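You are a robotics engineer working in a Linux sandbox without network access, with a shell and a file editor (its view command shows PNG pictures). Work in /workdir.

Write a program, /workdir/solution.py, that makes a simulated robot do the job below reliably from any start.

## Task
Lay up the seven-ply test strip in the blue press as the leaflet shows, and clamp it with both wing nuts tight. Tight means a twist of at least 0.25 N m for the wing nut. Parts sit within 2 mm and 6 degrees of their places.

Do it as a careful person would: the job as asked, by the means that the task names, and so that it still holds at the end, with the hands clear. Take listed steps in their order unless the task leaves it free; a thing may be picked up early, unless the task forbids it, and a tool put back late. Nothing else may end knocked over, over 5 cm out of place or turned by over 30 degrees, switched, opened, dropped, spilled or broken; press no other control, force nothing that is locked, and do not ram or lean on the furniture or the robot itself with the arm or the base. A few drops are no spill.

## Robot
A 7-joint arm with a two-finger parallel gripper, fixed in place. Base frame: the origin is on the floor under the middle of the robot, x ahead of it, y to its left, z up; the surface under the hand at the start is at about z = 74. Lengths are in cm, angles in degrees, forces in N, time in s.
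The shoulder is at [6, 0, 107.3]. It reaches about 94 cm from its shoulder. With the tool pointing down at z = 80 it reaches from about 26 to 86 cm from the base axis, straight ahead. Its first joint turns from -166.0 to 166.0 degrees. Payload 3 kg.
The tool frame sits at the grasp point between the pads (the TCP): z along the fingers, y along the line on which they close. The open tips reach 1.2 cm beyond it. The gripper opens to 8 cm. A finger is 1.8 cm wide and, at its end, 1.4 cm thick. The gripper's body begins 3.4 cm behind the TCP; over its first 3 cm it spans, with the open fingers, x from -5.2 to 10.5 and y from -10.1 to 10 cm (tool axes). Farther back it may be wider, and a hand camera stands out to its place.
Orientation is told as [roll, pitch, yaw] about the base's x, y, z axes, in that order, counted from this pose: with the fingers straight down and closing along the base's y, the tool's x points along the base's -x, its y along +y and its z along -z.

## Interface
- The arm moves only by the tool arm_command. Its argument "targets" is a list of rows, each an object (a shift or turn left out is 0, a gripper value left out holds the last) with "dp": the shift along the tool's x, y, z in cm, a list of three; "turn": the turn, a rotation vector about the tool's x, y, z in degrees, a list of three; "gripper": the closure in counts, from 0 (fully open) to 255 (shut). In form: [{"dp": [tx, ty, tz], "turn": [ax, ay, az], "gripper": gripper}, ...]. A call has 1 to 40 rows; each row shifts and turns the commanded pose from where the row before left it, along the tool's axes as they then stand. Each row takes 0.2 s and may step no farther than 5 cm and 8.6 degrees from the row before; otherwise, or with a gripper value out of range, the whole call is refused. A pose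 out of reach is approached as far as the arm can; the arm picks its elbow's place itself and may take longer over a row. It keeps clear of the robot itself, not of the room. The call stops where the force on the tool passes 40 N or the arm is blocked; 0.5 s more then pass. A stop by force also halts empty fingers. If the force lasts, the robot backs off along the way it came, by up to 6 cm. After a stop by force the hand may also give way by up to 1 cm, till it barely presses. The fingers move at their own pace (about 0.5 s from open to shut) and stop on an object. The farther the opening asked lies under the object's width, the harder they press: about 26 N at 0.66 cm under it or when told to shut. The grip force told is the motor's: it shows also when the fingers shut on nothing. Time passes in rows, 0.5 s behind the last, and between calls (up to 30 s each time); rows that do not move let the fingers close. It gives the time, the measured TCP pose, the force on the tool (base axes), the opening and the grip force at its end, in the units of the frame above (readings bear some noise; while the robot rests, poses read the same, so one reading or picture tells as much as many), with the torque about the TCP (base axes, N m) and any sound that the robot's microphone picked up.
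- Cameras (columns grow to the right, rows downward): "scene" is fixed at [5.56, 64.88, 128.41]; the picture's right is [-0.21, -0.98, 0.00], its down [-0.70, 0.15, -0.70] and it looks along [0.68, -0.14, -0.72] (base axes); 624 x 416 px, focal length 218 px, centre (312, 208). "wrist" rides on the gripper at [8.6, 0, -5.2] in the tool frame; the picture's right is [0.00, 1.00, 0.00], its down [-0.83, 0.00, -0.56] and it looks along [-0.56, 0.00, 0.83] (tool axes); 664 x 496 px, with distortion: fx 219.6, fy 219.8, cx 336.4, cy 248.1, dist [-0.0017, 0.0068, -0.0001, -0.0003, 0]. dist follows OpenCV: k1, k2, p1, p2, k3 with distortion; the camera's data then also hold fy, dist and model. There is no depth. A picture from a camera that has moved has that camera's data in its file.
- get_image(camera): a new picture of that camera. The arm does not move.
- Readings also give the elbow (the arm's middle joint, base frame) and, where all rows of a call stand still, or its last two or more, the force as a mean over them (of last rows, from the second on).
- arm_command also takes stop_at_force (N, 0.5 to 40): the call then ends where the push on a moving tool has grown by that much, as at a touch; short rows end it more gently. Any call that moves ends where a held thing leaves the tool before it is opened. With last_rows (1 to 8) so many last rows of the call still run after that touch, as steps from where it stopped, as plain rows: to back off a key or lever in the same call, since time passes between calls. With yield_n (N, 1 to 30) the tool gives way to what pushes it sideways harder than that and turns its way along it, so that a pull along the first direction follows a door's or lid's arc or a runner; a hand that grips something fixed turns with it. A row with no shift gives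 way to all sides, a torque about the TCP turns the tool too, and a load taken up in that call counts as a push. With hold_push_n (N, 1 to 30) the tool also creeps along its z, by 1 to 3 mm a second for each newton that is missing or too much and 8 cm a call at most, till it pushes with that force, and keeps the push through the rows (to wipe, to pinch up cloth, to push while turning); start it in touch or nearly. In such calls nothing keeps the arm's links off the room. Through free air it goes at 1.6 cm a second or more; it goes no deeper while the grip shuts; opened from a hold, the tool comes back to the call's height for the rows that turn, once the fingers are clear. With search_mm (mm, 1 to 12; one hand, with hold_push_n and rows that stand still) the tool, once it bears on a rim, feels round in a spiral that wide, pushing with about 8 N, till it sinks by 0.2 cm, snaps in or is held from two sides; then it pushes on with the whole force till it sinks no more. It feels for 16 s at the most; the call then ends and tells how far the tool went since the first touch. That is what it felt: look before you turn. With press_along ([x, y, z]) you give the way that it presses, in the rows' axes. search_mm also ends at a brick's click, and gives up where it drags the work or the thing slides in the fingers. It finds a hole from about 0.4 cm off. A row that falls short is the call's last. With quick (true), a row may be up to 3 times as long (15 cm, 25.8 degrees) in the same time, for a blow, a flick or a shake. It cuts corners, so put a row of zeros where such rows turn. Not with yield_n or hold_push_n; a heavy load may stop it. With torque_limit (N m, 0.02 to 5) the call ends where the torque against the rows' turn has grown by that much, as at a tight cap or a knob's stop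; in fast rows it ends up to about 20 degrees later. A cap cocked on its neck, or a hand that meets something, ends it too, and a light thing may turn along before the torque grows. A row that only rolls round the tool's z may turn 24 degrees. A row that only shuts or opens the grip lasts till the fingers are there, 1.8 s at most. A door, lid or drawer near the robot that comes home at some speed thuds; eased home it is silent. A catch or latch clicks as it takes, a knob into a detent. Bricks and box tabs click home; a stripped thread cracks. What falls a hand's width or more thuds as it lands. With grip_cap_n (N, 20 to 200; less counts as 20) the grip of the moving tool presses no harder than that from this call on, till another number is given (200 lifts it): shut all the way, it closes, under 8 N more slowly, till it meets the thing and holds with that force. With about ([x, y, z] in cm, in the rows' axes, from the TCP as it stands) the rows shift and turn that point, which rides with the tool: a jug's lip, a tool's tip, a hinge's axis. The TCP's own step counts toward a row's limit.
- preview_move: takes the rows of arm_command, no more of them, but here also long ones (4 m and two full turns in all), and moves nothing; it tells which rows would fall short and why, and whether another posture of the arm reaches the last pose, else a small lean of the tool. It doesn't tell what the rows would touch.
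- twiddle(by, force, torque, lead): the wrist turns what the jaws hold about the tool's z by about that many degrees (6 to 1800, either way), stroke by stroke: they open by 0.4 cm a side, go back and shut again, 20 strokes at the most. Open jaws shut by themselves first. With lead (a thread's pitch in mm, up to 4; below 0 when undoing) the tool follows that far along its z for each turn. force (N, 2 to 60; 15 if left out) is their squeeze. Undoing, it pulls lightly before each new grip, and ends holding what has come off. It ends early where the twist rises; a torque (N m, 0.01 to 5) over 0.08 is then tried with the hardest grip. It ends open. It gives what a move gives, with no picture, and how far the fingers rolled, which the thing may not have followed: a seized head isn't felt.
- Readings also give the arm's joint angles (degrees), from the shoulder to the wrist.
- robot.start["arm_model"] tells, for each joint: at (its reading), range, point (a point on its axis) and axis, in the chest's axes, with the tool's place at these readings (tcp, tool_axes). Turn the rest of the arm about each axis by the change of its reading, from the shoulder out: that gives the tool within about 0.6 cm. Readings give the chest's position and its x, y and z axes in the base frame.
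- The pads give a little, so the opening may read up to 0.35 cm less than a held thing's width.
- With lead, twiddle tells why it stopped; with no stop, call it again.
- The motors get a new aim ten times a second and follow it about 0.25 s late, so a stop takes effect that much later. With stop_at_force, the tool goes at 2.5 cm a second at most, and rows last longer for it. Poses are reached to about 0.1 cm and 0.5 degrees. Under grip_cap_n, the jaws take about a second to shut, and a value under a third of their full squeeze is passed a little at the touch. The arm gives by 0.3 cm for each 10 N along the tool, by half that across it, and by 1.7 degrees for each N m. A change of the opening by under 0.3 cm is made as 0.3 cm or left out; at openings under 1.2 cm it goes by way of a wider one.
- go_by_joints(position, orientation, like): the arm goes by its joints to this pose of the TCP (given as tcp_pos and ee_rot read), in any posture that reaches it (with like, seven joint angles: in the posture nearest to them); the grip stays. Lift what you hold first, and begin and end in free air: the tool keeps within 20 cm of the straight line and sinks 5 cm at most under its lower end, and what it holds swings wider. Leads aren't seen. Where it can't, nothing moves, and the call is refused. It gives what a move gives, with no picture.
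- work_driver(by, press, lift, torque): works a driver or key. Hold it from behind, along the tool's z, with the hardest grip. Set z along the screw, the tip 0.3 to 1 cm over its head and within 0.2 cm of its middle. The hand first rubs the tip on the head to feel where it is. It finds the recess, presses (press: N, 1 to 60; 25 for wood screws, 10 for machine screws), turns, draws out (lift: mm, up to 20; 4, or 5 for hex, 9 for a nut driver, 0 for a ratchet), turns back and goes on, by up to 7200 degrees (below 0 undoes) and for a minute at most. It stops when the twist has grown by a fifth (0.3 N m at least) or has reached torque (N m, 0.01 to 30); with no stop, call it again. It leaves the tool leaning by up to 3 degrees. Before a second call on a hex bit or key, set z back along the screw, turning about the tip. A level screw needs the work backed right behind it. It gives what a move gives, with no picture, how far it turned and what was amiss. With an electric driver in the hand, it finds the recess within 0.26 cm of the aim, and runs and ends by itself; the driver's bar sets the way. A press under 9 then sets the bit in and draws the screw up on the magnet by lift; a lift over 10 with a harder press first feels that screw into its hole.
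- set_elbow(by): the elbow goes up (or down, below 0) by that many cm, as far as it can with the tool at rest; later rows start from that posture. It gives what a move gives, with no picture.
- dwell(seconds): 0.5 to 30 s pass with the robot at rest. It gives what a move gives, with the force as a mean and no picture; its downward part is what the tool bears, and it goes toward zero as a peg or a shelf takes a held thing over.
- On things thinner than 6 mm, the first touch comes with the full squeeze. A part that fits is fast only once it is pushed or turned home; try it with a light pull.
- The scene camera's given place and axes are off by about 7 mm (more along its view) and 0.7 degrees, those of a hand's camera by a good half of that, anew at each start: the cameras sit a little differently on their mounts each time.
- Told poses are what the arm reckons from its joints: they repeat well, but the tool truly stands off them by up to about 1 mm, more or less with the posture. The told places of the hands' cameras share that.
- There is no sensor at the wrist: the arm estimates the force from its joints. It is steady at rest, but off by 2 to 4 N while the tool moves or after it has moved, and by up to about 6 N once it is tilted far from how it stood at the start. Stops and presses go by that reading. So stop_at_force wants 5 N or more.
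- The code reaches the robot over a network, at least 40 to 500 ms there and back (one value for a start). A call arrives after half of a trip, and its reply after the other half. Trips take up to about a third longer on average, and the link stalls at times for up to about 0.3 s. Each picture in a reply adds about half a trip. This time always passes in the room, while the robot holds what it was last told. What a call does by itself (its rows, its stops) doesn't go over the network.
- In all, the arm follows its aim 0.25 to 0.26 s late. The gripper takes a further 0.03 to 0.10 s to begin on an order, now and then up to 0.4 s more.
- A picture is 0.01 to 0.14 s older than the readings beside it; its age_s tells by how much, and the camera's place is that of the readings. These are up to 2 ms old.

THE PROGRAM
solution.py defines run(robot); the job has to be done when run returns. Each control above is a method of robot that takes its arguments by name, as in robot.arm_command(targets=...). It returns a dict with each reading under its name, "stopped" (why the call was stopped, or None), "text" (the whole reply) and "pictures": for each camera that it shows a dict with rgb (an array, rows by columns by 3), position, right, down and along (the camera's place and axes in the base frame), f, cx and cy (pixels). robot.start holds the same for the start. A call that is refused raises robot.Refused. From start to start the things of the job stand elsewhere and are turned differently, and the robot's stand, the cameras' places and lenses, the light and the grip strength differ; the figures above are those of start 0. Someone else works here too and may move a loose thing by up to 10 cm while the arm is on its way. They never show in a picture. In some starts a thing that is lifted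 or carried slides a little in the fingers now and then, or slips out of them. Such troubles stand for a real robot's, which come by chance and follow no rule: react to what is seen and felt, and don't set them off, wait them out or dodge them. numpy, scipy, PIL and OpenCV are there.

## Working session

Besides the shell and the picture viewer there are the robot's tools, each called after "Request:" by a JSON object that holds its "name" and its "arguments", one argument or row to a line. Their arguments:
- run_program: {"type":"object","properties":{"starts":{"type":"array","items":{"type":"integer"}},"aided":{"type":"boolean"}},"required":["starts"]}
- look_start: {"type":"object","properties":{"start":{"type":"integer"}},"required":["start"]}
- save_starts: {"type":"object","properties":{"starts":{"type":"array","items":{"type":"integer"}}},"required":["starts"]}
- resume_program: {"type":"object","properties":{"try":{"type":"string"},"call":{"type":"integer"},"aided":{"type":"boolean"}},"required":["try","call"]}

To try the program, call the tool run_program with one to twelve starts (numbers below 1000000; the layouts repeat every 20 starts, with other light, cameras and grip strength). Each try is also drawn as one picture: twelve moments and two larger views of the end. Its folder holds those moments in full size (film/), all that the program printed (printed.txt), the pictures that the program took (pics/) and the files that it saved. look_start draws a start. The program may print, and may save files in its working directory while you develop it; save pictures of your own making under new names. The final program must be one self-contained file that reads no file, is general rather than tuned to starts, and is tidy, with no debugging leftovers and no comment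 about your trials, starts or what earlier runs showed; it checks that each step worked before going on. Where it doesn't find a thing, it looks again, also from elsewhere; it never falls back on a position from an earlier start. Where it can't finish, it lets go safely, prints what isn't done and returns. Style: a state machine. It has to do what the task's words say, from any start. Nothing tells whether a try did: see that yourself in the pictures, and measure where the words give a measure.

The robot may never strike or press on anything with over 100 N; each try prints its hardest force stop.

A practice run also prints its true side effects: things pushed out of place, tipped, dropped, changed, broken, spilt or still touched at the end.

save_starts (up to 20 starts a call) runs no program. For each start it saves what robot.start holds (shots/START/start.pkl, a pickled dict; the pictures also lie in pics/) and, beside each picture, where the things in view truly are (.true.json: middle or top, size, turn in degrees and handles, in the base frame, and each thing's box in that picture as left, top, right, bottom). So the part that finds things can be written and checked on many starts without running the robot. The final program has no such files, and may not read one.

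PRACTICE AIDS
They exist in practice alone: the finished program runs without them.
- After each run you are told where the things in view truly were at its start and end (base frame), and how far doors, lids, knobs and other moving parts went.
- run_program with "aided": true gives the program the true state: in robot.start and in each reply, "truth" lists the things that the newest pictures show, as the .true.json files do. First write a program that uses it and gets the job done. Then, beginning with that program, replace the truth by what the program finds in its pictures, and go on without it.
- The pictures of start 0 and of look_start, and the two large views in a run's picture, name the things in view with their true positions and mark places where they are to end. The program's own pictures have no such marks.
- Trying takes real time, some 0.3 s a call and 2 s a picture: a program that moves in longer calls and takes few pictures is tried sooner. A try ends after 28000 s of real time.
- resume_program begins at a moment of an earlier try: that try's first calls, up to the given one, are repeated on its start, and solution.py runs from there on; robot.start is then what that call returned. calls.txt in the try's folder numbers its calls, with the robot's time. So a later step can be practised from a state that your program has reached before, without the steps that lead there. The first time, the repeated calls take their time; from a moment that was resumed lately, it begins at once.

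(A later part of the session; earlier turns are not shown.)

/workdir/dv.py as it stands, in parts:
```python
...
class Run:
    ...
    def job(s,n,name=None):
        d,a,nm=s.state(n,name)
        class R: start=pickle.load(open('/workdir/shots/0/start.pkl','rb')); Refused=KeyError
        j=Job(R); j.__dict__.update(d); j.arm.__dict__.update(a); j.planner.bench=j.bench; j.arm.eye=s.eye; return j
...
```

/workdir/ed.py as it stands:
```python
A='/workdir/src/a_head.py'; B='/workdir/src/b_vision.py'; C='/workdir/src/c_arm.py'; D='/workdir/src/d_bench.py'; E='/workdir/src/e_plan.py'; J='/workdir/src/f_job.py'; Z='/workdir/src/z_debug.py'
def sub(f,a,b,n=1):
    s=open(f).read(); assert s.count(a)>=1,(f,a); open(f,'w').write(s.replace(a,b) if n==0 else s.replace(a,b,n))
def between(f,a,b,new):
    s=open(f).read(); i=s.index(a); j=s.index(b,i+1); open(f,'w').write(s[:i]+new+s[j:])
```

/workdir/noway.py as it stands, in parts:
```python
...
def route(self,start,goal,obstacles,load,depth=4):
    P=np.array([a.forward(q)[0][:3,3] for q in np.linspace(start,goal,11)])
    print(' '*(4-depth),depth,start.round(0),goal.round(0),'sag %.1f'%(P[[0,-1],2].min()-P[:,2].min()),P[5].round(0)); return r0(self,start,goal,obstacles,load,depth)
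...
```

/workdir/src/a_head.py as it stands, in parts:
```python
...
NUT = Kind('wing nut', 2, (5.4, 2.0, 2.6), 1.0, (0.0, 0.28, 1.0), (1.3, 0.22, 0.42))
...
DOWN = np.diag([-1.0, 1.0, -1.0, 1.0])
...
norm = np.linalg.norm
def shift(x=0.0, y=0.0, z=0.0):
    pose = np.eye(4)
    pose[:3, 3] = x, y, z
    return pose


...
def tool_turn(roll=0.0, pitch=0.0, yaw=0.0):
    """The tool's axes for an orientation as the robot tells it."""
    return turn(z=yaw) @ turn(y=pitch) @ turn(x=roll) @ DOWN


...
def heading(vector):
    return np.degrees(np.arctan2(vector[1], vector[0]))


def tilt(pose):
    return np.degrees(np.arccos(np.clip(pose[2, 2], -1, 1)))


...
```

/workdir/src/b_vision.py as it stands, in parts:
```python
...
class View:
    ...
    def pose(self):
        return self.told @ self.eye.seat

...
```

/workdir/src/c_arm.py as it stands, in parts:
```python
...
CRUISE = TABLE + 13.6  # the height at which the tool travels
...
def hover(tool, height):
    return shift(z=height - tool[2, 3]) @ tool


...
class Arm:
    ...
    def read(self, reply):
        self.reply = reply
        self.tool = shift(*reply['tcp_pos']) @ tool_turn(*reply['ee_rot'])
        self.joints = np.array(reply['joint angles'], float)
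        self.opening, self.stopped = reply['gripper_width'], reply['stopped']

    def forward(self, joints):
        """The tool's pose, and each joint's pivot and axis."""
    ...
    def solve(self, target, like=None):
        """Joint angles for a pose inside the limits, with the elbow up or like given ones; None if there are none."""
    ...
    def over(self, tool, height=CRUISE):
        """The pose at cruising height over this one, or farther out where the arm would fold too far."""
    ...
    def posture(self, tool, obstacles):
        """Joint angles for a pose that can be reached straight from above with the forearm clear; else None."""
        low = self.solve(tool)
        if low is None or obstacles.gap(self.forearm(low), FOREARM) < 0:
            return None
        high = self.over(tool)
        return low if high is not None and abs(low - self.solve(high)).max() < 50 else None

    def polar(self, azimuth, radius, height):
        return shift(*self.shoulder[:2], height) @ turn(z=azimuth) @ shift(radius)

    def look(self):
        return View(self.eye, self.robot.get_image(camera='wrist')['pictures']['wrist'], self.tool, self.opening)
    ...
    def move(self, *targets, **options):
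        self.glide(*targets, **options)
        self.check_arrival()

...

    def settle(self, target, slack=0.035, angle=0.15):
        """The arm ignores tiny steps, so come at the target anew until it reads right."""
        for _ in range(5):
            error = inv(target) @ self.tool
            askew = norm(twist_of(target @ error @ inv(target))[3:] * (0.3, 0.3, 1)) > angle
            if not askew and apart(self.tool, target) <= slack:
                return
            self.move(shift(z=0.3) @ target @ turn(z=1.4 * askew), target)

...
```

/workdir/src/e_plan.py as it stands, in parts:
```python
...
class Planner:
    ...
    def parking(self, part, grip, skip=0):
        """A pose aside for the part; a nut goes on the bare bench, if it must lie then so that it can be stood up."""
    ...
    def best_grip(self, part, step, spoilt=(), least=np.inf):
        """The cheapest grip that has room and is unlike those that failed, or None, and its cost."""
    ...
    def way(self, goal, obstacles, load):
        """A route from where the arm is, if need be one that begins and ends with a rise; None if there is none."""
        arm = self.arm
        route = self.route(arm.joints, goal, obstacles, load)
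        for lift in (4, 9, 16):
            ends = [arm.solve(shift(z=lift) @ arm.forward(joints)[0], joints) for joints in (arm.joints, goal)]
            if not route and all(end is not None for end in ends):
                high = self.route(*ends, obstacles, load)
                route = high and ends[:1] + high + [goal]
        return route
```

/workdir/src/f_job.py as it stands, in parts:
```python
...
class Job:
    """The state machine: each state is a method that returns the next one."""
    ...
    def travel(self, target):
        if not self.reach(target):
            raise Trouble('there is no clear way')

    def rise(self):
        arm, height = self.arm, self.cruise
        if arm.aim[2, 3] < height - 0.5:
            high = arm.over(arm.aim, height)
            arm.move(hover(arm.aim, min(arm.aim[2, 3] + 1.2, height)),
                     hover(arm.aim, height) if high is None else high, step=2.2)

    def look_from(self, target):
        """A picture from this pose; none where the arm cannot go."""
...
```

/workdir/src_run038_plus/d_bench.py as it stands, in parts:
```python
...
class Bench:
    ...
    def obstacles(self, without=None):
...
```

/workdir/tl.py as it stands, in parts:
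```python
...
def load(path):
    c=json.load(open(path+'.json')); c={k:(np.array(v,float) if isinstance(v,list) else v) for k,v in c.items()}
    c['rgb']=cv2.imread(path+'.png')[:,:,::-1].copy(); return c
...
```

```bash
cd /workdir && cat > sw2.py <<'E'
from dv import *
rows=pickle.load(open('swing.pkl','rb'))
np.set_printoptions(precision=0)
print(len(rows),np.percentile([r[0] for r in rows],[50,75,90,95,99]))
def f(r): print(r[1][:3]+r[1][9:],*r[2:5],'lo',r[5][[1,3,4,5]],'hi',r[6][[1,3,4,5]],'got',r[7][1:6],'%.1f/%.1f %.1f/%.1f'%(r[8]+r[9]))
for r in sorted(rows,key=lambda r:-r[0])[:12]: f(r)
print()
for r in sorted(rows,key=lambda r:np.hypot(r[6][1],r[6][5]))[:25]: f(r)
print()
for r in sorted(rows,key=lambda r:r[5][5])[:12]: f(r)
E
python sw2.py
```

```text
1459 [ 3.  4.  5.  7. 16.]
032205 353 grasp press lo [ 17. 171.   0.  -8.] hi [-15. 171.  -0.  24.] got [-17. -28. 171. -18.  25.] 5.7/3.4 10.2/8.6
033217 166 grasp cross lo [ 22. 149.  -0.  10.] hi [  1. 152.  -0.  27.] got [  1.  24. 151.  -1.  28.] 7.6/3.8 9.6/9.6
030117 166 grasp cross lo [ 22. 149.  -0.  10.] hi [  1. 151.  -0.  27.] got [  1.  24. 152.  -2.  27.] 7.6/3.8 9.6/9.6
038353 555 grasp wing  lo [ 26. 166. -11. -27.] hi [ -9. 171.  37.   3.] got [ -9.  -4. 172.  33.   2.] 8.0/7.4 2.6/2.1
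033217 190 grasp cross lo [ 21. 149.  -0.   9.] hi [  1. 152.  -0.  27.] got [  1.  21. 152.  -1.  27.] 7.6/3.7 9.6/9.6
030117 190 grasp cross lo [ 22. 149.  -0.  10.] hi [  1. 152.  -0.  27.] got [  1.  21. 152.  -1.  27.] 7.6/3.7 9.6/9.6
042401 603 grasp wing  lo [ 23. 149.  -0.   8.] hi [  1. 152.  -0.  27.] got [  0.  19. 153.   0.  27.] 7.6/3.1 9.5/9.5
030111 72 grasp cross lo [ 21. 150.  -0.   9.] hi [  0. 153.  -0.  27.] got [  0.  17. 153.  -0.  27.] 7.3/3.4 9.5/9.5
032202 481 grasp wing  lo [ 24. 146.  -0.  10.] hi [  3. 150.  -0.  28.] got [  3.  17. 150.  -2.  28.] 8.1/3.7 9.8/9.8
038339 74 grasp cross lo [ 20. 152.  -0.   7.] hi [ -1. 155.  -0.  26.] got [ -2.  17. 155.   1.  26.] 6.9/2.9 9.4/9.3
033219 79 grasp cross lo [ 20. 153.  -0.   7.] hi [ -2. 155.  -0.  26.] got [ -2.  16. 155.   1.  26.] 6.9/2.9 9.4/9.3
042411 73 grasp cross lo [ 21. 150.  -0.   9.] hi [  0. 153.  -0.  27.] got [  0.  16. 153.  -0.  27.] 7.4/3.4 9.5/9.5

041302 801 grasp wing  lo [ 27. 155.   3. -18.] hi [  0. 161.  -6.   3.] got [  0.   0. 161.  -8.   3.] 7.5/5.2 2.1/2.1
033229 575 park wing  lo [ 26. 165.  -2. -27.] hi [ -4. 167.  11.   1.] got [ -4.   2. 167.  10.   1.] 8.5/7.8 1.8/1.6
041302 697 park wing  lo [ 29. 152.   8. -22.] hi [  5. 155. -41.  -1.] got [  5.   0. 156. -40.  -1.] 7.8/5.8 1.8/1.5
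032201 556 grasp wing  lo [ 23. 144. 156.  19.] hi [  1. 152. 130.   6.] got [  1.   1. 152. 131.   6.] 7.8/7.0 3.6/3.6
041302 713 grasp wing  lo [ 28. 150.   6. -14.] hi [  4. 155.  -8.   5.] got [  4.  15. 155. -14.   5.] 7.2/3.7 3.0/2.7
038302 447 grasp wing  lo [ 25. 141. 151.  18.] hi [  3. 149. 123.   6.] got [  3.  -0. 149. 123.   6.] 7.5/6.6 3.8/3.8
041302 912 grasp wing  lo [ 24. 141. 151.  18.] hi [  3. 149. 124.   7.] got [  3.  -1. 149. 124.   7.] 7.6/6.7 3.8/3.8
040302 514 grasp wing  lo [ 24. 141. 151.  19.] hi [  3. 149. 125.   7.] got [  3.   2. 149. 125.   7.] 7.6/6.8 3.9/3.9
038211 509 grasp wing  lo [ 20. 149. 152.  22.] hi [ -3. 157. 125.   8.] got [ -4.   4. 157. 124.   8.] 8.0/7.5 4.0/4.0
038353 555 grasp wing  lo [ 26. 166. -11. -27.] hi [ -9. 171.  37.   3.] got [ -9.  -4. 172.  33.   2.] 8.0/7.4 2.6/2.1
042411 510 grasp wing  lo [ 19. 152. 155.  23.] hi [ -6. 159. 131.   8.] got [ -6.   4. 160. 131.   8.] 8.3/7.9 3.9/3.9
042416 513 grasp wing  lo [ 30. 145.  16. -11.] hi [  7. 151. -13.   7.] got [  7.   1. 151. -14.   7.] 6.8/2.5 3.9/3.4
032224 604 grasp wing  lo [ 24. 141. 141.  19.] hi [  2. 151. 111.  10.] got [  2.  16. 151. 111.   9.] 7.3/6.7 4.4/4.4
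030108 525 grasp wing  lo [ 19. 153. 155.  24.] hi [ -7. 161. 130.   8.] got [ -7.   4. 161. 129.   8.] 8.4/8.0 4.0/3.9
033208 532 grasp wing  lo [ 19. 154. 154.  24.] hi [ -7. 161. 129.   8.] got [ -7.   7. 162. 128.   8.] 8.4/8.1 4.0/4.0
032216 529 grasp wing  lo [ 29. 132. 142.  15.] hi [  9. 142. 111.   7.] got [  9.  -1. 142. 110.   7.] 6.8/5.8 4.0/4.0
041302 630 park wing  lo [ 25. 154.   1.  -9.] hi [ -0. 159.  -1.  12.] got [ -1.   3. 159.  -0.  12.] 6.7/2.4 4.9/4.9
041302 498 park wing  lo [ 25. 154.   7.  -9.] hi [ -1. 159.  -4.  12.] got [ -1.   4. 159.  -3.  12.] 6.6/2.3 4.9/4.9
041302 830 park wing  lo [ 25. 154.   8.  -9.] hi [ -1. 159.  -4.  12.] got [ -1.   3. 159.  -3.  12.] 6.6/2.3 4.9/4.9
041302 785 park wing  lo [ 25. 154.  -0.  -8.] hi [ -1. 159.   0.  12.] got [ -1.   3. 159.   1.  12.] 6.7/2.3 5.0/5.0
041302 542 park wing  lo [ 25. 154.   6.  -8.] hi [ -0. 158.  -3.  12.] got [ -0.   3. 159.  -3.  12.] 6.6/2.2 5.0/5.0
041302 674 park wing  lo [ 24. 154.   3.  -8.] hi [ -1. 158.  -1.  13.] got [ -0.   3. 158.  -1.  12.] 6.6/2.1 5.1/5.1
041302 586 park wing  lo [ 24. 153.  -6.  -7.] hi [ -0. 158.   2.  13.] got [ -1.   4. 158.   2.  14.] 6.5/1.7 5.4/5.4
038331 532 grasp wing  lo [ 18. 154. 145.  25.] hi [ -9. 164. 116.  12.] got [ -9.   3. 164. 116.  12.] 8.3/8.1 4.5/4.5
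041302 602 grasp wing  lo [ 24. 152.   2.  -5.] hi [ -0. 157.  -0.  15.] got [ -0.   3. 157.  -0.  15.] 6.7/1.2 5.9/5.9

033229 575 park wing  lo [ 26. 165.  -2. -27.] hi [ -4. 167.  11.   1.] got [ -4.   2. 167.  10.   1.] 8.5/7.8 1.8/1.6
038353 555 grasp wing  lo [ 26. 166. -11. -27.] hi [ -9. 171.  37.   3.] got [ -9.  -4. 172.  33.   2.] 8.0/7.4 2.6/2.1
041302 697 park wing  lo [ 29. 152.   8. -22.] hi [  5. 155. -41.  -1.] got [  5.   0. 156. -40.  -1.] 7.8/5.8 1.8/1.5
041302 801 grasp wing  lo [ 27. 155.   3. -18.] hi [  0. 161.  -6.   3.] got [  0.   0. 161.  -8.   3.] 7.5/5.2 2.1/2.1
033217 381 park wing  lo [ 21. 168.   1. -17.] hi [ -9. 169.  -1.  13.] got [ -9.   2. 169.  -0.  13.] 6.9/5.5 5.9/5.2
030117 382 park wing  lo [ 20. 168.  -2. -15.] hi [ -9. 168.   2.  14.] got [ -9.   1. 168.   2.  14.] 6.7/5.1 6.1/5.5
041302 713 grasp wing  lo [ 28. 150.   6. -14.] hi [  4. 155.  -8.   5.] got [  4.  15. 155. -14.   5.] 7.2/3.7 3.0/2.7
042416 513 grasp wing  lo [ 30. 145.  16. -11.] hi [  7. 151. -13.   7.] got [  7.   1. 151. -14.   7.] 6.8/2.5 3.9/3.4
038353 577 grasp wing  lo [ 22. 161. -13. -10.] hi [ -7. 166.   7.  14.] got [ -8.  -4. 166.   5.  14.] 6.0/3.0 5.8/5.4
041302 498 park wing  lo [ 25. 154.   7.  -9.] hi [ -1. 159.  -4.  12.] got [ -1.   4. 159.  -3.  12.] 6.6/2.3 4.9/4.9
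041302 830 park wing  lo [ 25. 154.   8.  -9.] hi [ -1. 159.  -4.  12.] got [ -1.   3. 159.  -3.  12.] 6.6/2.3 4.9/4.9
041302 630 park wing  lo [ 25. 154.   1.  -9.] hi [ -0. 159.  -1.  12.] got [ -1.   3. 159.  -0.  12.] 6.7/2.4 4.9/4.9
```

```bash
cd /workdir && cat build.py; sed -n 478,490p runs/043_start421/calls.txt | cut -c1-200; cat runs/045_start421/printed.txt | head -20
cat > solution.py <<'E'
def run(robot):
    s = robot.start
    print(s['joint angles'], s['tcp_pos'], s['ee_rot'], s['elbow'])
    for by in (30, 30):
        try:
            r = robot.set_elbow(by=by)
            print(r['joint angles'], r['tcp_pos'], r['ee_rot'], r['elbow'], r['stopped'], r['gripper_width'], r['time_s'])
            print([l for l in r['text'].split('\n') if 'elbow' in l])
        except robot.Refused as e:
            print('refused', e)
E
```

```text
"""build.py dev [RUNDIR CALL [extra.py]] | final"""
import sys,glob,pickle,base64,zlib,re
core=''.join(open(f).read() for f in sorted(glob.glob('/workdir/src/[a-y]_*.py')))
if sys.argv[1]=='final':
    out=''.join(l for l in core.splitlines(True) if not l.rstrip().endswith('#D'))
else:
    out=core+open('/workdir/src/z_debug.py').read()
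    if len(sys.argv)>3:
        r=glob.glob('/workdir/runs/'+sys.argv[2]+'*')[0]; n=int(sys.argv[3])
        S=pickle.load(open(glob.glob(r+'/**/states.pkl',recursive=True)[0],'rb')); s=[x for x in S if x[0]==n][-1 if len(sys.argv)>4 else 0]; print(r,s[:3])
        st=pickle.load(open('/workdir/shots/0/start.pkl','rb'))
        out+='_RESUME=(%d,%r,%r)\n'%(n,base64.b64encode(zlib.compress(s[3])),{k:st[k] for k in ('arm_model','chest position')})
        if len(sys.argv)>4: out+=open(sys.argv[4]).read()+'\n_EXTRA=extra\n'
open('/workdir/solution.py','w').write(out); compile(out,'s','exec')
478 869.3 s arm_command
479 869.5 s get_image
480 871.4 s arm_command
481 871.5 s get_image
482 874.4 s arm_command
483 876.0 s arm_command
484 878.5 s arm_command
485 879.7 s dwell
486 881.7 s arm_command
487 881.9 s get_image
488 884.0 s dwell
489 884.1 s get_image
490 886.2 s dwell
{'tcp_pos': [32.51, 26.39, 87.56], 'ee_rot': [0.4, -15.6, 37.4], 'joint angles': [-64.5, 38.2, 93.0, 161.4, -86.7, 34.1, 66.9], 'elbow': [21.68, -13.8, 132.4], 'stopped': None}
```

Request:
{"name": "resume_program", "arguments": {
  "try": "043_start421",
  "call": 484
}}

```text
start 421: the program ran to its end; ended at 882 s after 2 calls; force stops 0; side effects: press nut is still touched; picture: runs/046_start421/film.png
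truly, at the start (base frame, cm): face veneer middle [66.9, -2.8, 75.9], turned -34.0 degrees; crossband middle [6.1, 58.8, 76.0], turned -52.0 degrees; crossband middle [12.0, 51.8, 76.0], turned -50.0 degrees; crossband middle [18.0, 44.8, 76.0], turned -51.0 degrees; core veneer middle [71.3, 4.1, 75.9], turned -32.0 degrees; crossband middle [12.4, 64.2, 76.0], turned -47.0 degrees; crossband middle [18.3, 57.2, 76.0], turned -49.0 degrees; crossband middle [24.3, 50.2, 76.0], turned -49.0 degrees; core veneer middle [80.3, 17.8, 75.9], turned -33.0 degrees; crossband middle [18.7, 69.6, 76.0], turned -52.0 degrees; crossband middle [24.7, 62.6, 76.0], turned -51.0 degrees; crossband middle [30.6, 55.6, 76.0], turned -48.0 degrees; face veneer middle [75.6, 11.1, 75.9], turned -33.0 degrees; pressure plate middle [40.2, 23.2, 74.5], turned -44.0 degrees; clamp beam middle [45.9, 29.2, 75.5], turned -50.0 degrees; thick washer middle [25.3, 76.9, 75.8], turned -44.0 degrees
truly, at the end (base frame, cm): face veneer middle [52.8, 37.1, 75.9], turned -45.0 degrees; crossband middle [47.7, 42.2, 76.9], turned -45.0 degrees; crossband middle [52.6, 37.2, 76.3], turned -45.0 degrees; crossband middle [47.7, 42.1, 76.3], turned -45.0 degrees; core veneer middle [52.7, 37.1, 76.6], turned -45.0 degrees; crossband middle [47.7, 42.2, 77.5], turned -45.0 degrees; crossband middle [52.6, 37.2, 76.9], turned -45.0 degrees; core veneer middle [52.7, 37.1, 77.2], turned -45.0 degrees; crossband middle [52.6, 37.2, 77.5], turned -45.0 degrees; face veneer middle [52.7, 37.1, 77.9], turned -45.0 degrees; pressure plate middle [52.7, 37.1, 78.5], turned -45.0 degrees; clamp beam middle [52.7, 37.2, 80.5], turned -45.0 degrees; thick washer middle [62.4, 27.3, 82.2], turned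 -91.0 degrees; thick washer middle [43.0, 46.9, 82.2], turned -59.0 degrees; wing nut middle [32.9, 26.7, 84.3], turned -52.0 degrees; wing nut middle [26.1, 34.9, 75.0], turned -122.0 degrees
[-37.1, 9.0, 66.7, 160.0, -80.8, 5.6, 70.8] [32.6, 26.44, 84.73] [0.3, -15.7, 37.4] [17.08, 1.1, 137.99]
[19.7, 2.8, 11.6, 162.4, -66.2, -1.6, 60.2] [32.59, 26.43, 84.74] [0.3, -15.6, 37.3] [14.5, 4.78, 138.49] None 5.32 880.9
['elbow: [14.5, 4.78, 138.49]']
[19.6, 2.8, 11.7, 162.4, -66.2, -1.6, 60.2] [32.58, 26.43, 84.72] [0.3, -15.6, 37.3] [14.5, 4.78, 138.49] None 5.32 881.8
['elbow: [14.5, 4.78, 138.49]']
```

Request:
{"name": "resume_program", "arguments": {
  "try": "043_start421",
  "call": 487
}}

```text
start 421: the program ran to its end; ended at 884 s after 2 calls; force stops 0; side effects: press nut is still touched; picture: runs/047_start421/film.png
truly, at the start (base frame, cm): face veneer middle [66.9, -2.8, 75.9], turned -34.0 degrees; crossband middle [6.1, 58.8, 76.0], turned -52.0 degrees; crossband middle [12.0, 51.8, 76.0], turned -50.0 degrees; crossband middle [18.0, 44.8, 76.0], turned -51.0 degrees; core veneer middle [71.3, 4.1, 75.9], turned -32.0 degrees; crossband middle [12.4, 64.2, 76.0], turned -47.0 degrees; crossband middle [18.3, 57.2, 76.0], turned -49.0 degrees; crossband middle [24.3, 50.2, 76.0], turned -49.0 degrees; core veneer middle [80.3, 17.8, 75.9], turned -33.0 degrees; crossband middle [18.7, 69.6, 76.0], turned -52.0 degrees; crossband middle [24.7, 62.6, 76.0], turned -51.0 degrees; crossband middle [30.6, 55.6, 76.0], turned -48.0 degrees; face veneer middle [75.6, 11.1, 75.9], turned -33.0 degrees; pressure plate middle [40.2, 23.2, 74.5], turned -44.0 degrees; clamp beam middle [45.9, 29.2, 75.5], turned -50.0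 degrees; thick washer middle [25.3, 76.9, 75.8], turned -44.0 degrees
truly, at the end (base frame, cm): face veneer middle [52.8, 37.1, 75.9], turned -45.0 degrees; crossband middle [47.7, 42.2, 76.9], turned -45.0 degrees; crossband middle [52.6, 37.2, 76.3], turned -45.0 degrees; crossband middle [47.7, 42.1, 76.3], turned -45.0 degrees; core veneer middle [52.7, 37.1, 76.6], turned -45.0 degrees; crossband middle [47.7, 42.2, 77.5], turned -45.0 degrees; crossband middle [52.6, 37.2, 76.9], turned -45.0 degrees; crossband middle [57.7, 32.1, 76.3], turned 135.0 degrees; core veneer middle [52.7, 37.1, 77.2], turned -45.0 degrees; crossband middle [57.7, 32.1, 77.5], turned 135.0 degrees; crossband middle [52.6, 37.2, 77.5], turned -45.0 degrees; crossband middle [57.7, 32.1, 76.9], turned 135.0 degrees; face veneer middle [52.7, 37.1, 77.9], turned -45.0 degrees; pressure plate middle [52.7, 37.1, 78.5], turned -45.0 degrees; clamp beam middle [52.7, 37.2, 80.5], turned -45.0 degrees; thick washer middle [62.4, 27.3, 82.2], turned -91.0 degrees
[-64.5, 38.2, 93.0, 161.4, -86.7, 34.1, 66.9] [32.52, 26.38, 87.55] [0.4, -15.6, 37.4] [21.71, -13.81, 132.39]
[-64.4, 38.1, 93.0, 161.4, -86.7, 34.1, 66.9] [32.53, 26.38, 87.55] [0.4, -15.6, 37.4] [21.68, -13.7, 132.4] None 5.32 883.0
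['elbow: [21.68, -13.7, 132.4]']
[-64.4, 38.1, 93.0, 161.4, -86.7, 34.1, 66.9] [32.53, 26.38, 87.55] [0.4, -15.6, 37.4] [21.7, -13.81, 132.41] None 5.32 884.0
['elbow: [21.7, -13.81, 132.41]']
```

```bash
cd /workdir && cat > noway2.py <<'E'
import dv
from dv import *
dv.log=lambda *a:None
R=Run('042_start401'); n=[x[0] for x in R.S if x[2]==17 and x[1]=='approach'][0]; j=R.job(n,'approach'); a=j.arm
j.bench.waiting=[t for t in j.bench.waiting if t.kind is not NUT]
ob=j.bench.obstacles(); load=np.zeros((1,3)); a.opening=5.3
np.set_printoptions(precision=0)
for q in ([-64.5, 38.2, 93.0, 161.4, -86.7, 34.1, 66.9],[-37.1, 9.0, 66.7, 160.0, -80.8, 5.6, 70.8]):
  a.joints=np.array(q); T=a.forward(a.joints)[0]
  for lift in (4,9,16,24):
    for like in (None,'z'):
        l=None if like is None else np.r_[q[0]+q[2],0,0,q[3:]]
        h=a.solve(shift(z=lift)@T,l)
        if h is None: print(lift,like,None); continue
        P=np.array([a.forward(x)[0][:3,3] for x in np.linspace(a.joints,h,21)])
        r=j.planner.route(a.joints,h,ob,load)
        print(lift,like,h,'sag %.1f bow %.1f'%(P[[0,-1],2].min()-P[:,2].min(),norm(P[10]-P[[0,-1]].mean(0))),r and len(r))
E
python noway2.py
```

```text
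4 None [ 44. -16.   0. 170.  -7.  11.  14.] sag 9.5 bow 14.6 None
4 z [ 44. -16.   0. 170.  -7.  11.  14.] sag 9.5 bow 14.6 None
9 None [ 45. -27.   0. 169.  -4.  23.  11.] sag 8.9 bow 15.5 None
9 z [ 45. -27.   0. 169.  -4.  23.  11.] sag 8.9 bow 15.5 None
16 None [ 45. -37.   0. 164.  -3.  38.  10.] sag 8.1 bow 16.8 None
16 z [ 45. -37.   0. 164.  -3.  38.  10.] sag 8.1 bow 16.8 None
24 None [ 45. -42.   0. 155.  -2.  52.   9.] sag 7.2 bow 18.1 None
24 z [ 45. -42.   0. 155.  -2.  52.   9.] sag 7.2 bow 18.1 None
4 None [ 42.  -9.   0. 170. -14.   4.  18.] sag 0.9 bow 2.3 1
4 z [ 42.  -9.   0. 170. -14.   4.  19.] sag 0.9 bow 2.3 1
9 None [ 44. -21.   0. 170.  -6.  16.  12.] sag 0.6 bow 4.0 1
9 z [ 44. -21.   0. 170.  -6.  16.  12.] sag 0.6 bow 4.0 1
16 None [ 45. -33.   0. 166.  -3.  32.  10.] sag 0.4 bow 6.9 1
16 z [ 45. -33.   0. 166.  -3.  32.  10.] sag 0.4 bow 6.9 1
24 None [ 45. -41.   0. 158.  -3.  47.  10.] sag 0.2 bow 9.6 1
24 z [ 45. -41.   0. 158.  -3.  47.  10.] sag 0.2 bow 9.6 1
```

```bash
cd /workdir && python - <<'E'
from ed import *
sub(C,'''        high = self.over(tool)
        return low if high is not None and abs(low - self.solve(high)).max() < 50 else None
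''','''        high = self.over(tool)
        if high is None:
            return None
        path = np.linspace(low, self.solve(high), 9)
        singular = norm(path[:, [1, 5]], axis=1).min() < 5.5  # upper arm upright and wrist straight at once
        return low if np.ptp(path, axis=0).max() < 50 and not singular else None
''')
sub(C,'''    def settle(self''','''    def unfold(self):
        """If the elbow has swung aside, take the tool up and away from the body, and raise the elbow there."""
        if abs(self.joints[2]) > 45:
            high = hover(self.aim, CRUISE + 10)
            roomy = self.polar(heading(high[:3, 3] - self.shoulder), 52, CRUISE + 10)
            self.move(high, shift(*(roomy - high)[:3, 3]) @ high)
            self.read(self.robot.set_elbow(by=30))

    def settle(self''')
sub(J,'''                     hover(arm.aim, height) if high is None else high, step=2.2)
''','''                     hover(arm.aim, height) if high is None else high, step=2.2)
        arm.unfold()
''')
E
python build.py final && cat >> solution.py <<'E'


import pickle, base64
E
python - <<'E'
import pickle,base64
st=pickle.load(open('/workdir/shots/0/start.pkl','rb'))
open('/workdir/solution.py','a').write('''
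_M=%r
def run(robot):
    class R:
        Refused=robot.Refused
        start=dict(_M); start.update(robot.start)
        def __getattr__(s,k):
            def f(**kw):
                r=getattr(robot,k)(**kw); print(k,r['joint angles'],r['tcp_pos'],r['ee_rot'],r['stopped'],r['gripper_width']); return r
            return f
    j=Job(R()); a=j.arm
    for _ in range(3):
        try: j.rise(); break
        except Trouble as t: print(t)
    j.travel(shift(40,20,CRUISE)@tool_turn(0,0,0))
'''%{k:st[k] for k in ('arm_model','chest position')})
E
```

```text
(no output)
```

Request:
{"name": "resume_program", "arguments": {
  "try": "043_start421",
  "call": 487
}}

```text
start 421: the program crashed; ended at 884 s after 2 calls; force stops 0; side effects: press nut is still touched; picture: runs/048_start421/film.png
truly, at the start (base frame, cm): face veneer middle [66.9, -2.8, 75.9], turned -34.0 degrees; crossband middle [6.1, 58.8, 76.0], turned -52.0 degrees; crossband middle [12.0, 51.8, 76.0], turned -50.0 degrees; crossband middle [18.0, 44.8, 76.0], turned -51.0 degrees; core veneer middle [71.3, 4.1, 75.9], turned -32.0 degrees; crossband middle [12.4, 64.2, 76.0], turned -47.0 degrees; crossband middle [18.3, 57.2, 76.0], turned -49.0 degrees; crossband middle [24.3, 50.2, 76.0], turned -49.0 degrees; core veneer middle [80.3, 17.8, 75.9], turned -33.0 degrees; crossband middle [18.7, 69.6, 76.0], turned -52.0 degrees; crossband middle [24.7, 62.6, 76.0], turned -51.0 degrees; crossband middle [30.6, 55.6, 76.0], turned -48.0 degrees; face veneer middle [75.6, 11.1, 75.9], turned -33.0 degrees; pressure plate middle [40.2, 23.2, 74.5], turned -44.0 degrees; clamp beam middle [45.9, 29.2, 75.5], turned -50.0 degrees; thick washer middle [25.3, 76.9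, 75.8], turned -44.0 degrees
truly, at the end (base frame, cm): face veneer middle [52.8, 37.1, 75.9], turned -45.0 degrees; crossband middle [47.7, 42.2, 76.9], turned -45.0 degrees; crossband middle [52.6, 37.2, 76.3], turned -45.0 degrees; crossband middle [47.7, 42.1, 76.3], turned -45.0 degrees; core veneer middle [52.7, 37.1, 76.6], turned -45.0 degrees; crossband middle [47.7, 42.2, 77.5], turned -45.0 degrees; crossband middle [52.6, 37.2, 76.9], turned -45.0 degrees; crossband middle [57.7, 32.1, 76.3], turned 135.0 degrees; core veneer middle [52.7, 37.1, 77.2], turned -45.0 degrees; crossband middle [57.7, 32.1, 77.5], turned 135.0 degrees; crossband middle [52.6, 37.2, 77.5], turned -45.0 degrees; crossband middle [57.7, 32.1, 76.9], turned 135.0 degrees; face veneer middle [52.7, 37.1, 77.9], turned -45.0 degrees; pressure plate middle [52.7, 37.1, 78.5], turned -45.0 degrees; clamp beam middle [52.7, 37.2, 80.5], turned -45.0 degrees; thick washer middle [62.4, 27.3, 82.2], turned -91.0 degrees
arm_command [-64.8, 38.3, 93.5, 161.4, -86.3, 34.3, 66.5] [32.54, 26.37, 87.7] [0.3, -15.6, 37.4] None 5.32
set_elbow [-64.8, 38.3, 93.5, 161.4, -86.3, 34.3, 66.6] [32.53, 26.38, 87.7] [0.4, -15.6, 37.4] None 5.32
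Traceback (most recent call last):
  File "solution.py", line 1868, in run
    j.travel(shift(40,20,CRUISE)@tool_turn(0,0,0))
    ~~~~~~~~^^^^^^^^^^^^^^^^^^^^^^^^^^^^^^^^^^^^^^
  File "solution.py", line 1290, in travel
    raise Trouble('there is no clear way')
<run_path>.Trouble: there is no clear way
```

Request:
{"name": "resume_program", "arguments": {
  "try": "043_start421",
  "call": 484
}}

```text
start 421: the program crashed; ended at 883 s after 3 calls; force stops 0; side effects: press nut is still touched; picture: runs/049_start421/film.png
truly, at the start (base frame, cm): face veneer middle [66.9, -2.8, 75.9], turned -34.0 degrees; crossband middle [6.1, 58.8, 76.0], turned -52.0 degrees; crossband middle [12.0, 51.8, 76.0], turned -50.0 degrees; crossband middle [18.0, 44.8, 76.0], turned -51.0 degrees; core veneer middle [71.3, 4.1, 75.9], turned -32.0 degrees; crossband middle [12.4, 64.2, 76.0], turned -47.0 degrees; crossband middle [18.3, 57.2, 76.0], turned -49.0 degrees; crossband middle [24.3, 50.2, 76.0], turned -49.0 degrees; core veneer middle [80.3, 17.8, 75.9], turned -33.0 degrees; crossband middle [18.7, 69.6, 76.0], turned -52.0 degrees; crossband middle [24.7, 62.6, 76.0], turned -51.0 degrees; crossband middle [30.6, 55.6, 76.0], turned -48.0 degrees; face veneer middle [75.6, 11.1, 75.9], turned -33.0 degrees; pressure plate middle [40.2, 23.2, 74.5], turned -44.0 degrees; clamp beam middle [45.9, 29.2, 75.5], turned -50.0 degrees; thick washer middle [25.3, 76.9, 75.8], turned -44.0 degrees
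truly, at the end (base frame, cm): face veneer middle [52.8, 37.1, 75.9], turned -45.0 degrees; crossband middle [47.7, 42.2, 76.9], turned -45.0 degrees; crossband middle [52.6, 37.2, 76.3], turned -45.0 degrees; crossband middle [47.7, 42.1, 76.3], turned -45.0 degrees; core veneer middle [52.7, 37.1, 76.6], turned -45.0 degrees; crossband middle [47.7, 42.2, 77.5], turned -45.0 degrees; crossband middle [52.6, 37.2, 76.9], turned -45.0 degrees; crossband middle [57.7, 32.1, 76.3], turned 135.0 degrees; core veneer middle [52.7, 37.1, 77.2], turned -45.0 degrees; crossband middle [57.7, 32.1, 77.5], turned 135.0 degrees; crossband middle [52.6, 37.2, 77.5], turned -45.0 degrees; crossband middle [57.7, 32.1, 76.9], turned 135.0 degrees; face veneer middle [52.7, 37.1, 77.9], turned -45.0 degrees; pressure plate middle [52.7, 37.1, 78.5], turned -45.0 degrees; clamp beam middle [52.7, 37.2, 80.5], turned -45.0 degrees; thick washer middle [62.4, 27.3, 82.2], turned -91.0 degrees
arm_command [-64.4, 38.2, 93.1, 161.3, -86.6, 34.2, 66.8] [32.55, 26.44, 87.6] [0.3, -15.7, 37.4] None 5.32
arm_command [-64.6, 38.3, 93.4, 161.3, -86.3, 34.3, 66.6] [32.55, 26.43, 87.7] [0.4, -15.6, 37.4] None 5.32
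set_elbow [-64.6, 38.3, 93.3, 161.3, -86.3, 34.3, 66.6] [32.55, 26.44, 87.7] [0.4, -15.6, 37.4] None 5.32
Traceback (most recent call last):
  File "solution.py", line 1868, in run
    j.travel(shift(40,20,CRUISE)@tool_turn(0,0,0))
    ~~~~~~~~^^^^^^^^^^^^^^^^^^^^^^^^^^^^^^^^^^^^^^
  File "solution.py", line 1290, in travel
    raise Trouble('there is no clear way')
<run_path>.Trouble: there is no clear way
```

```bash
cd /workdir && python - <<'E'
from ed import *
between(C,'    def unfold(self):','    def settle(self','')
sub(J,'''        arm.unfold()
''','')
sub(E,'''                route = high and ends[:1] + high + [goal]
''','''                route = high and ends[:1] + high + [goal]
        for unbend in (25, 40, 55):  # an elbow that has swung aside only comes back with the forearm raised
            raised = arm.joints - (0, 0, 0, unbend, 0, 0, 0)
            if not route and raised[3] > 40 and self.route(arm.joints, raised, obstacles, load, 0):
                high = self.route(raised, goal, obstacles, load)
                route = high and [raised] + high
''')
E
grep -n "def settle" -B4 -A3 src/c_arm.py; python noway.py 2>&1 | cut -c1-600 | head -3;  python noway.py 2>&1 | tail -8 | cut -c1-300
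```

```text
160-                self.swing(stop, splits - 1)
161-        self.aim = target
162-        self.check_arrival()
163-
164:    def settle(self, target, slack=0.035, angle=0.15):
165-        """The arm ignores tiny steps, so come at the target anew until it reads right."""
166-        for _ in range(5):
167-            error = inv(target) @ self.tool
0 0 3 sag 10.0 bow 13.1 | 0 48 3 sag 9.8 bow 13.6 | 60 0 3 sag 10.0 bow 13.1 | 60 48 3 sag 9.9 bow 11.9 | 120 0 3 sag 10.0 bow 13.1 | 120 48 3 sag 10.4 bow 12.0 | 180 0 3 sag 10.0 bow 13.1 | 180 48 3 sag 10.4 bow 13.0 | 240 0 3 sag 10.0 bow 13.1 | 240 48 3 sag 9.5 bow 13.7 | 300 0 3 sag 10.0 bow 13.1 | 300 48 3 sag 9.9 bow 16.0 | 
 [-18.41  19.52  46.5  158.23  -9.38  43.67  48.76] [ 25.06  16.19  77.81 -13.43  32.84  -8.79]
[-10.45 -10.49  46.5  159.41  18.39  64.19  28.83]
   2 [-64.  38.  93. 161. -87.  34.  67.] [-13. -31.  70. 165.  23.  51.  -5.] sag 5.9 [27. 16. 82.]
    1 [-64.  38.  93. 161. -87.  34.  67.] [-22. -43.  81. 163.  32.  56. -19.] sag 5.1 [29. 15. 83.]
     0 [-64.  38.  93. 161. -87.  34.  67.] [-26. -50.  87. 162.  35.  59. -26.] sag 4.6 [30. 14. 83.]
     0 [-64.  38.  93. 161. -87.  34.  67.] [-64.  38.  93. 136. -87.  34.  67.] sag 0.0 [44. 28. 94.]
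 4 [-64.  38.  93. 136. -87.  34.  67.] [ 44.  -6.   0. 161.  -0.  25.  44.] sag 5.6 [38. 26. 82.]
  3 [-64.  38.  93. 136. -87.  34.  67.] [ -6.   1.  46. 152. -16.  32.  35.] sag 1.3 [43. 28. 88.]
  3 [ -6.   1.  46. 152. -16.  32.  35.] [ 44.  -6.   0. 161.  -0.  25.  44.] sag 0.2 [35. 26. 87.]
[array([-64.5,  38.2,  93. , 136.4, -86.7,  34.1,  66.9]), array([ -5.58,   0.65,  46.5 , 151.51, -15.96,  32.09,  35.1 ]), array([ 43.92,  -5.95,   0.  , 160.88,  -0.  ,  25.06,  43.92])]
```

```bash
cd /workdir && python - <<'E'
from ed import *
sub(E,'''        for unbend in (25, 40, 55):  # an elbow that has swung aside only comes back with the forearm raised
            raised = arm.joints - (0, 0, 0, unbend, 0, 0, 0)
            if not route and raised[3] > 40 and self.route(arm.joints, raised, obstacles, load, 0):
                high = self.route(raised, goal, obstacles, load)
                route = high and [raised] + high
''','''        raised = arm.joints - (0, 0, 0, 30, 0, 0, 0)  # an elbow that has swung aside comes back with the forearm raised
        if not route and raised[3] > 40 and self.route(arm.joints, raised, obstacles, load, 0):
            high = self.route(raised, goal, obstacles, load)
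            route = high and [raised] + high
''')
E
python noway.py 2>&1 | cut -c1-600 | head -1
python build.py final && python - <<'E'
import pickle,base64
st=pickle.load(open('/workdir/shots/0/start.pkl','rb'))
open('/workdir/solution.py','a').write('''
_M=%r
def run(robot):
    class R:
        Refused=robot.Refused
        start=dict(_M); start.update(robot.start)
        def __getattr__(s,k):
            def f(**kw):
                r=getattr(robot,k)(**kw); print(k,r['joint angles'],r['tcp_pos'],r['ee_rot'],r['stopped'],r['gripper_width']); return r
            return f
    j=Job(R()); a=j.arm
    for _ in range(3):
        try: j.rise(); break
        except Trouble as t: print(t)
    j.travel(shift(40,20,CRUISE)@tool_turn(0,0,0))
'''%{k:st[k] for k in ('arm_model','chest position')})
E
```

```text
0 0 3 sag 10.0 bow 13.1 | 0 48 3 sag 9.8 bow 13.6 | 60 0 3 sag 10.0 bow 13.1 | 60 48 3 sag 9.9 bow 11.9 | 120 0 3 sag 10.0 bow 13.1 | 120 48 3 sag 10.4 bow 12.0 | 180 0 3 sag 10.0 bow 13.1 | 180 48 3 sag 10.4 bow 13.0 | 240 0 3 sag 10.0 bow 13.1 | 240 48 3 sag 9.5 bow 13.7 | 300 0 3 sag 10.0 bow 13.1 | 300 48 3 sag 9.9 bow 16.0 | 
```

Request:
{"name": "resume_program", "arguments": {
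  "try": "043_start421",
  "call": 484
}}

```text
start 421: the program ran to its end; ended at 888 s after 4 calls; force stops 0; side effects: press nut is still touched; picture: runs/050_start421/film.png
truly, at the start (base frame, cm): face veneer middle [66.9, -2.8, 75.9], turned -34.0 degrees; crossband middle [6.1, 58.8, 76.0], turned -52.0 degrees; crossband middle [12.0, 51.8, 76.0], turned -50.0 degrees; crossband middle [18.0, 44.8, 76.0], turned -51.0 degrees; core veneer middle [71.3, 4.1, 75.9], turned -32.0 degrees; crossband middle [12.4, 64.2, 76.0], turned -47.0 degrees; crossband middle [18.3, 57.2, 76.0], turned -49.0 degrees; crossband middle [24.3, 50.2, 76.0], turned -49.0 degrees; core veneer middle [80.3, 17.8, 75.9], turned -33.0 degrees; crossband middle [18.7, 69.6, 76.0], turned -52.0 degrees; crossband middle [24.7, 62.6, 76.0], turned -51.0 degrees; crossband middle [30.6, 55.6, 76.0], turned -48.0 degrees; face veneer middle [75.6, 11.1, 75.9], turned -33.0 degrees; pressure plate middle [40.2, 23.2, 74.5], turned -44.0 degrees; clamp beam middle [45.9, 29.2, 75.5], turned -50.0 degrees; thick washer middle [25.3, 76.9, 75.8], turned -44.0 degrees
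truly, at the end (base frame, cm): face veneer middle [52.8, 37.1, 75.9], turned -45.0 degrees; crossband middle [47.7, 42.2, 76.9], turned -45.0 degrees; crossband middle [52.6, 37.2, 76.3], turned -45.0 degrees; crossband middle [47.7, 42.1, 76.3], turned -45.0 degrees; core veneer middle [52.7, 37.1, 76.6], turned -45.0 degrees; crossband middle [47.7, 42.2, 77.5], turned -45.0 degrees; crossband middle [52.6, 37.2, 76.9], turned -45.0 degrees; core veneer middle [52.7, 37.1, 77.2], turned -45.0 degrees; crossband middle [52.6, 37.2, 77.5], turned -45.0 degrees; face veneer middle [52.7, 37.1, 77.9], turned -45.0 degrees; pressure plate middle [52.7, 37.1, 78.5], turned -45.0 degrees; clamp beam middle [52.7, 37.2, 80.5], turned -45.0 degrees; thick washer middle [62.4, 27.3, 82.2], turned -91.0 degrees; thick washer middle [43.0, 46.9, 82.2], turned -59.0 degrees; wing nut middle [40.3, 20.0, 87.1], turned -89.0 degrees; wing nut middle [26.1, 34.9, 75.0], turned -122.0 degrees
arm_command [-64.4, 38.2, 93.1, 161.3, -86.6, 34.2, 66.8] [32.55, 26.44, 87.6] [0.3, -15.7, 37.4] None 5.32
go_by_joints [-64.4, 36.1, 92.6, 131.2, -85.2, 32.4, 66.5] [59.11, 26.03, 104.81] [1.1, -39.2, 18.3] None 5.32
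go_by_joints [-15.1, 6.7, 47.5, 146.4, -24.1, 31.3, 34.4] [43.7, 24.16, 87.62] [-7.1, -1.7, 18.7] None 5.32
go_by_joints [30.4, -3.1, 0.0, 157.3, 0.0, 26.0, 30.1] [40.02, 19.98, 87.64] [-0.1, 0.1, 0.3] None 5.32
```

```bash
cd /workdir && cat mcnut.py | head -40; python - <<'E'
from dv import *
rows=pickle.load(open('swing.pkl','rb'))
for r in rows:
    p=np.linspace(r[5],r[6],9); m=norm(p[:,[1,5]],axis=1).min()
    if m<7: print(r[1],r[2],r[3],r[4],round(m,1))
E
```

```text
import sys, dv
from dv import *
dv.log=lambda *a:None
from multiprocessing import Pool
RUNS=['032_start203','032_start204','032_start206','033_start213']
J={}
def job(name):
    if name not in J:
        R=Run(name); n=[x[0] for x in R.S if x[2]==18 and x[1]=='choose'][0]; j=R.job(n,'choose'); j.bench.waiting=[t for t in j.bench.waiting if t.kind is not NUT]; J[name]=j
    return J[name]
def pose_for(j,rng,att,dist,top=0.0):
    P=j.bench.press.pose
    for _ in range(400):
        R=turn(z=rng.uniform(0,360))@turn(x=att)
        x=rng.uniform(-21,21); y=rng.uniform(*dist)
        p=apply(P,(x,y,0)); T=shift(p[0],p[1],0)@R@shift(z=-1.2)
        T=shift(z=TABLE+top+0.02-apply(T,np.vstack(solids(NUT)))[:,2].min())@T
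        pts=apply(T,np.vstack(solids(NUT)))
        if j.bench.obstacles().distances(pts,2).min()>0.0 and (not top or abs(x)<17.5): return T
def one(a):
    seed,att,dist,top=a; rng=np.random.default_rng(seed); j=job(RUNS[seed%len(RUNS)])
    T=pose_for(j,rng,att,dist,top)
    if T is None: return None
    nut=Thing(NUT,T); j.bench.waiting.append(nut); t=time.process_time()
    g,c=j.planner.best_grip(nut,j.step)
    s=j.planner.sliding(nut,j.step,c) if c>AWKWARD else None
    j.bench.waiting.remove(nut)
    return c,s is not None,time.process_time()-t
if __name__=='__main__':
    N=int(sys.argv[1])
    with Pool(2) as p:
        for att in eval(sys.argv[2]):
            for dist,top in (((3,5),1.85),((5,7),0),((7,9),0),((9,11),0),((11,14),0),((-8,-5),0)):
                r=[x for x in p.map(one,[(s,att,dist,top) for s in range(N)]) if x]
                c=np.array([x[0] for x in r])
                if len(r): print(att,dist,top,'n',len(r),'none %.2f'%np.mean(~np.isfinite(c)),'stuck %.2f'%np.mean([not np.isfinite(x[0]) and not x[1] for x in r]),'median %.1f'%np.median(c),'cpu max %.1f'%max(x[2] for x in r),flush=True)
030_start117 382 park wing  3.2
030_start117 391 grasp clamp 5.9
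030_start118 356 grasp press 6.3
032_start201 556 grasp wing  5.7
032_start205 353 grasp press 6.2
033_start217 381 park wing  2.6
033_start218 353 grasp press 6.3
033_start229 575 park wing  2.9
038_start353 555 grasp wing  4.8
038_start353 577 grasp wing  5.8
038_start365 353 grasp press 6.2
041_start302 697 park wing  5.1
041_start302 713 grasp wing  6.2
041_start302 801 grasp wing  2.5
042_start401 416 park wing  6.9
```

```bash
cd /workdir && python - <<'E'
from ed import *
sub(C,'self.solve(high), 9)','self.solve(high), 17)')
sub(C,'.min() < 5.5 ','.min() < 4.5 ')
E
cat > chk.py <<'E'
import dv
from dv import *
dv.log=lambda *a:None
# replay choices near the robot with the new rule
rows=pickle.load(open('swing.pkl','rb'))
for r in rows:
    m=norm(np.linspace(r[5],r[6],17)[:,[1,5]],axis=1).min()
    if m<6.5:
        j=Run(r[1]).job(r[2],r[3]); t=time.process_time()
        if r[3]=='park':
            g=j.planner.parking(j.part,j.grip); print(r[1],r[3],r[4],round(m,1),None if g is None else (g[:3,3]-j.goal[:3,3]).round(1),round(time.process_time()-t,1))
        else:
            g,c=j.planner.best_grip(j.part,j.step); print(r[1],r[3],r[4],round(m,1),round(c,1),g and round(tilt(j.part.pose@g.hold@DOWN)),round(time.process_time()-t,1))
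E
python chk.py; time python mcnut.py 16 "(0,90,119)"
```

```text
030_start117 park wing  3.2 [2. 4. 0.] 2.8
030_start117 grasp clamp 5.9 0.2 2 0.3
030_start118 grasp press 6.3 0.2 0 0.3
032_start201 grasp wing  5.7 7.6 32 7.2
032_start205 grasp press 6.2 0.3 0 0.3
033_start217 park wing  2.6 [ 2. 32.  0.] 4.2
033_start218 grasp press 6.3 0.2 0 0.4
033_start229 park wing  2.2 [0. 0. 0.] 1.1
038_start353 grasp wing  3.9 9.9 40 19.8
038_start353 grasp wing  5.8 0.1 0 0.4
038_start365 grasp press 6.2 0.3 0 0.3
041_start302 park wing  5.1 [0. 0. 0.] 1.1
041_start302 grasp wing  6.2 9.6 40 18.0
041_start302 grasp wing  2.2 11.1 0 21.8
042_start401 park wing  6.5 [0. 0. 0.] 0.7
0 (3, 5) 1.85 n 12 none 0.17 stuck 0.17 median 14.9 cpu max 1.5
0 (5, 7) 0 n 16 none 0.12 stuck 0.12 median 12.2 cpu max 1.4
0 (7, 9) 0 n 16 none 0.00 stuck 0.00 median 1.6 cpu max 1.3
0 (9, 11) 0 n 16 none 0.00 stuck 0.00 median 1.1 cpu max 0.7
0 (11, 14) 0 n 16 none 0.00 stuck 0.00 median 0.5 cpu max 0.7
0 (-8, -5) 0 n 16 none 0.06 stuck 0.06 median 4.6 cpu max 1.0
90 (3, 5) 1.85 n 16 none 0.19 stuck 0.19 median 13.6 cpu max 3.6
90 (5, 7) 0 n 16 none 0.00 stuck 0.00 median 12.0 cpu max 5.1
90 (7, 9) 0 n 16 none 0.00 stuck 0.00 median 11.6 cpu max 8.6
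90 (9, 11) 0 n 16 none 0.00 stuck 0.00 median 10.1 cpu max 11.2
90 (11, 14) 0 n 16 none 0.00 stuck 0.00 median 8.5 cpu max 19.0
90 (-8, -5) 0 n 16 none 0.00 stuck 0.00 median 11.4 cpu max 4.5
119 (3, 5) 1.85 n 16 none 0.25 stuck 0.25 median 18.9 cpu max 6.9
119 (5, 7) 0 n 16 none 0.00 stuck 0.00 median 17.1 cpu max 9.1
119 (7, 9) 0 n 16 none 0.00 stuck 0.00 median 17.0 cpu max 16.2
Still running in the background as job /tmp/bash_jobs.1000/5e044d138949 (pid 14776).
```

```bash
cd /workdir && pkill -f mcnut.py; python build.py final && python lint.py; cp solution.py final_051.py; grep -nE "log\(|#D|STOP|dbg|pickle|open\(|start [0-9]|trial|TODO" solution.py; awk 'length>120' solution.py | wc -l; wc -l solution.py
```

```text
never read: []
182:        self.grey = np.array([np.log(105), 0.05, 0.1])
199:            distance[..., 1:] *= np.clip((np.log(BLEACHED) - logs[..., :1]) / 0.1, 0, 1)
214:        red, green, blue = np.moveaxis(np.log(self.rgb + 4), 2, 0)
458:        gleam = np.where(green > 185, np.log((green + 1) / (blue + 1)) - view.eye.grey[2], 0)
0
1845 solution.py
```

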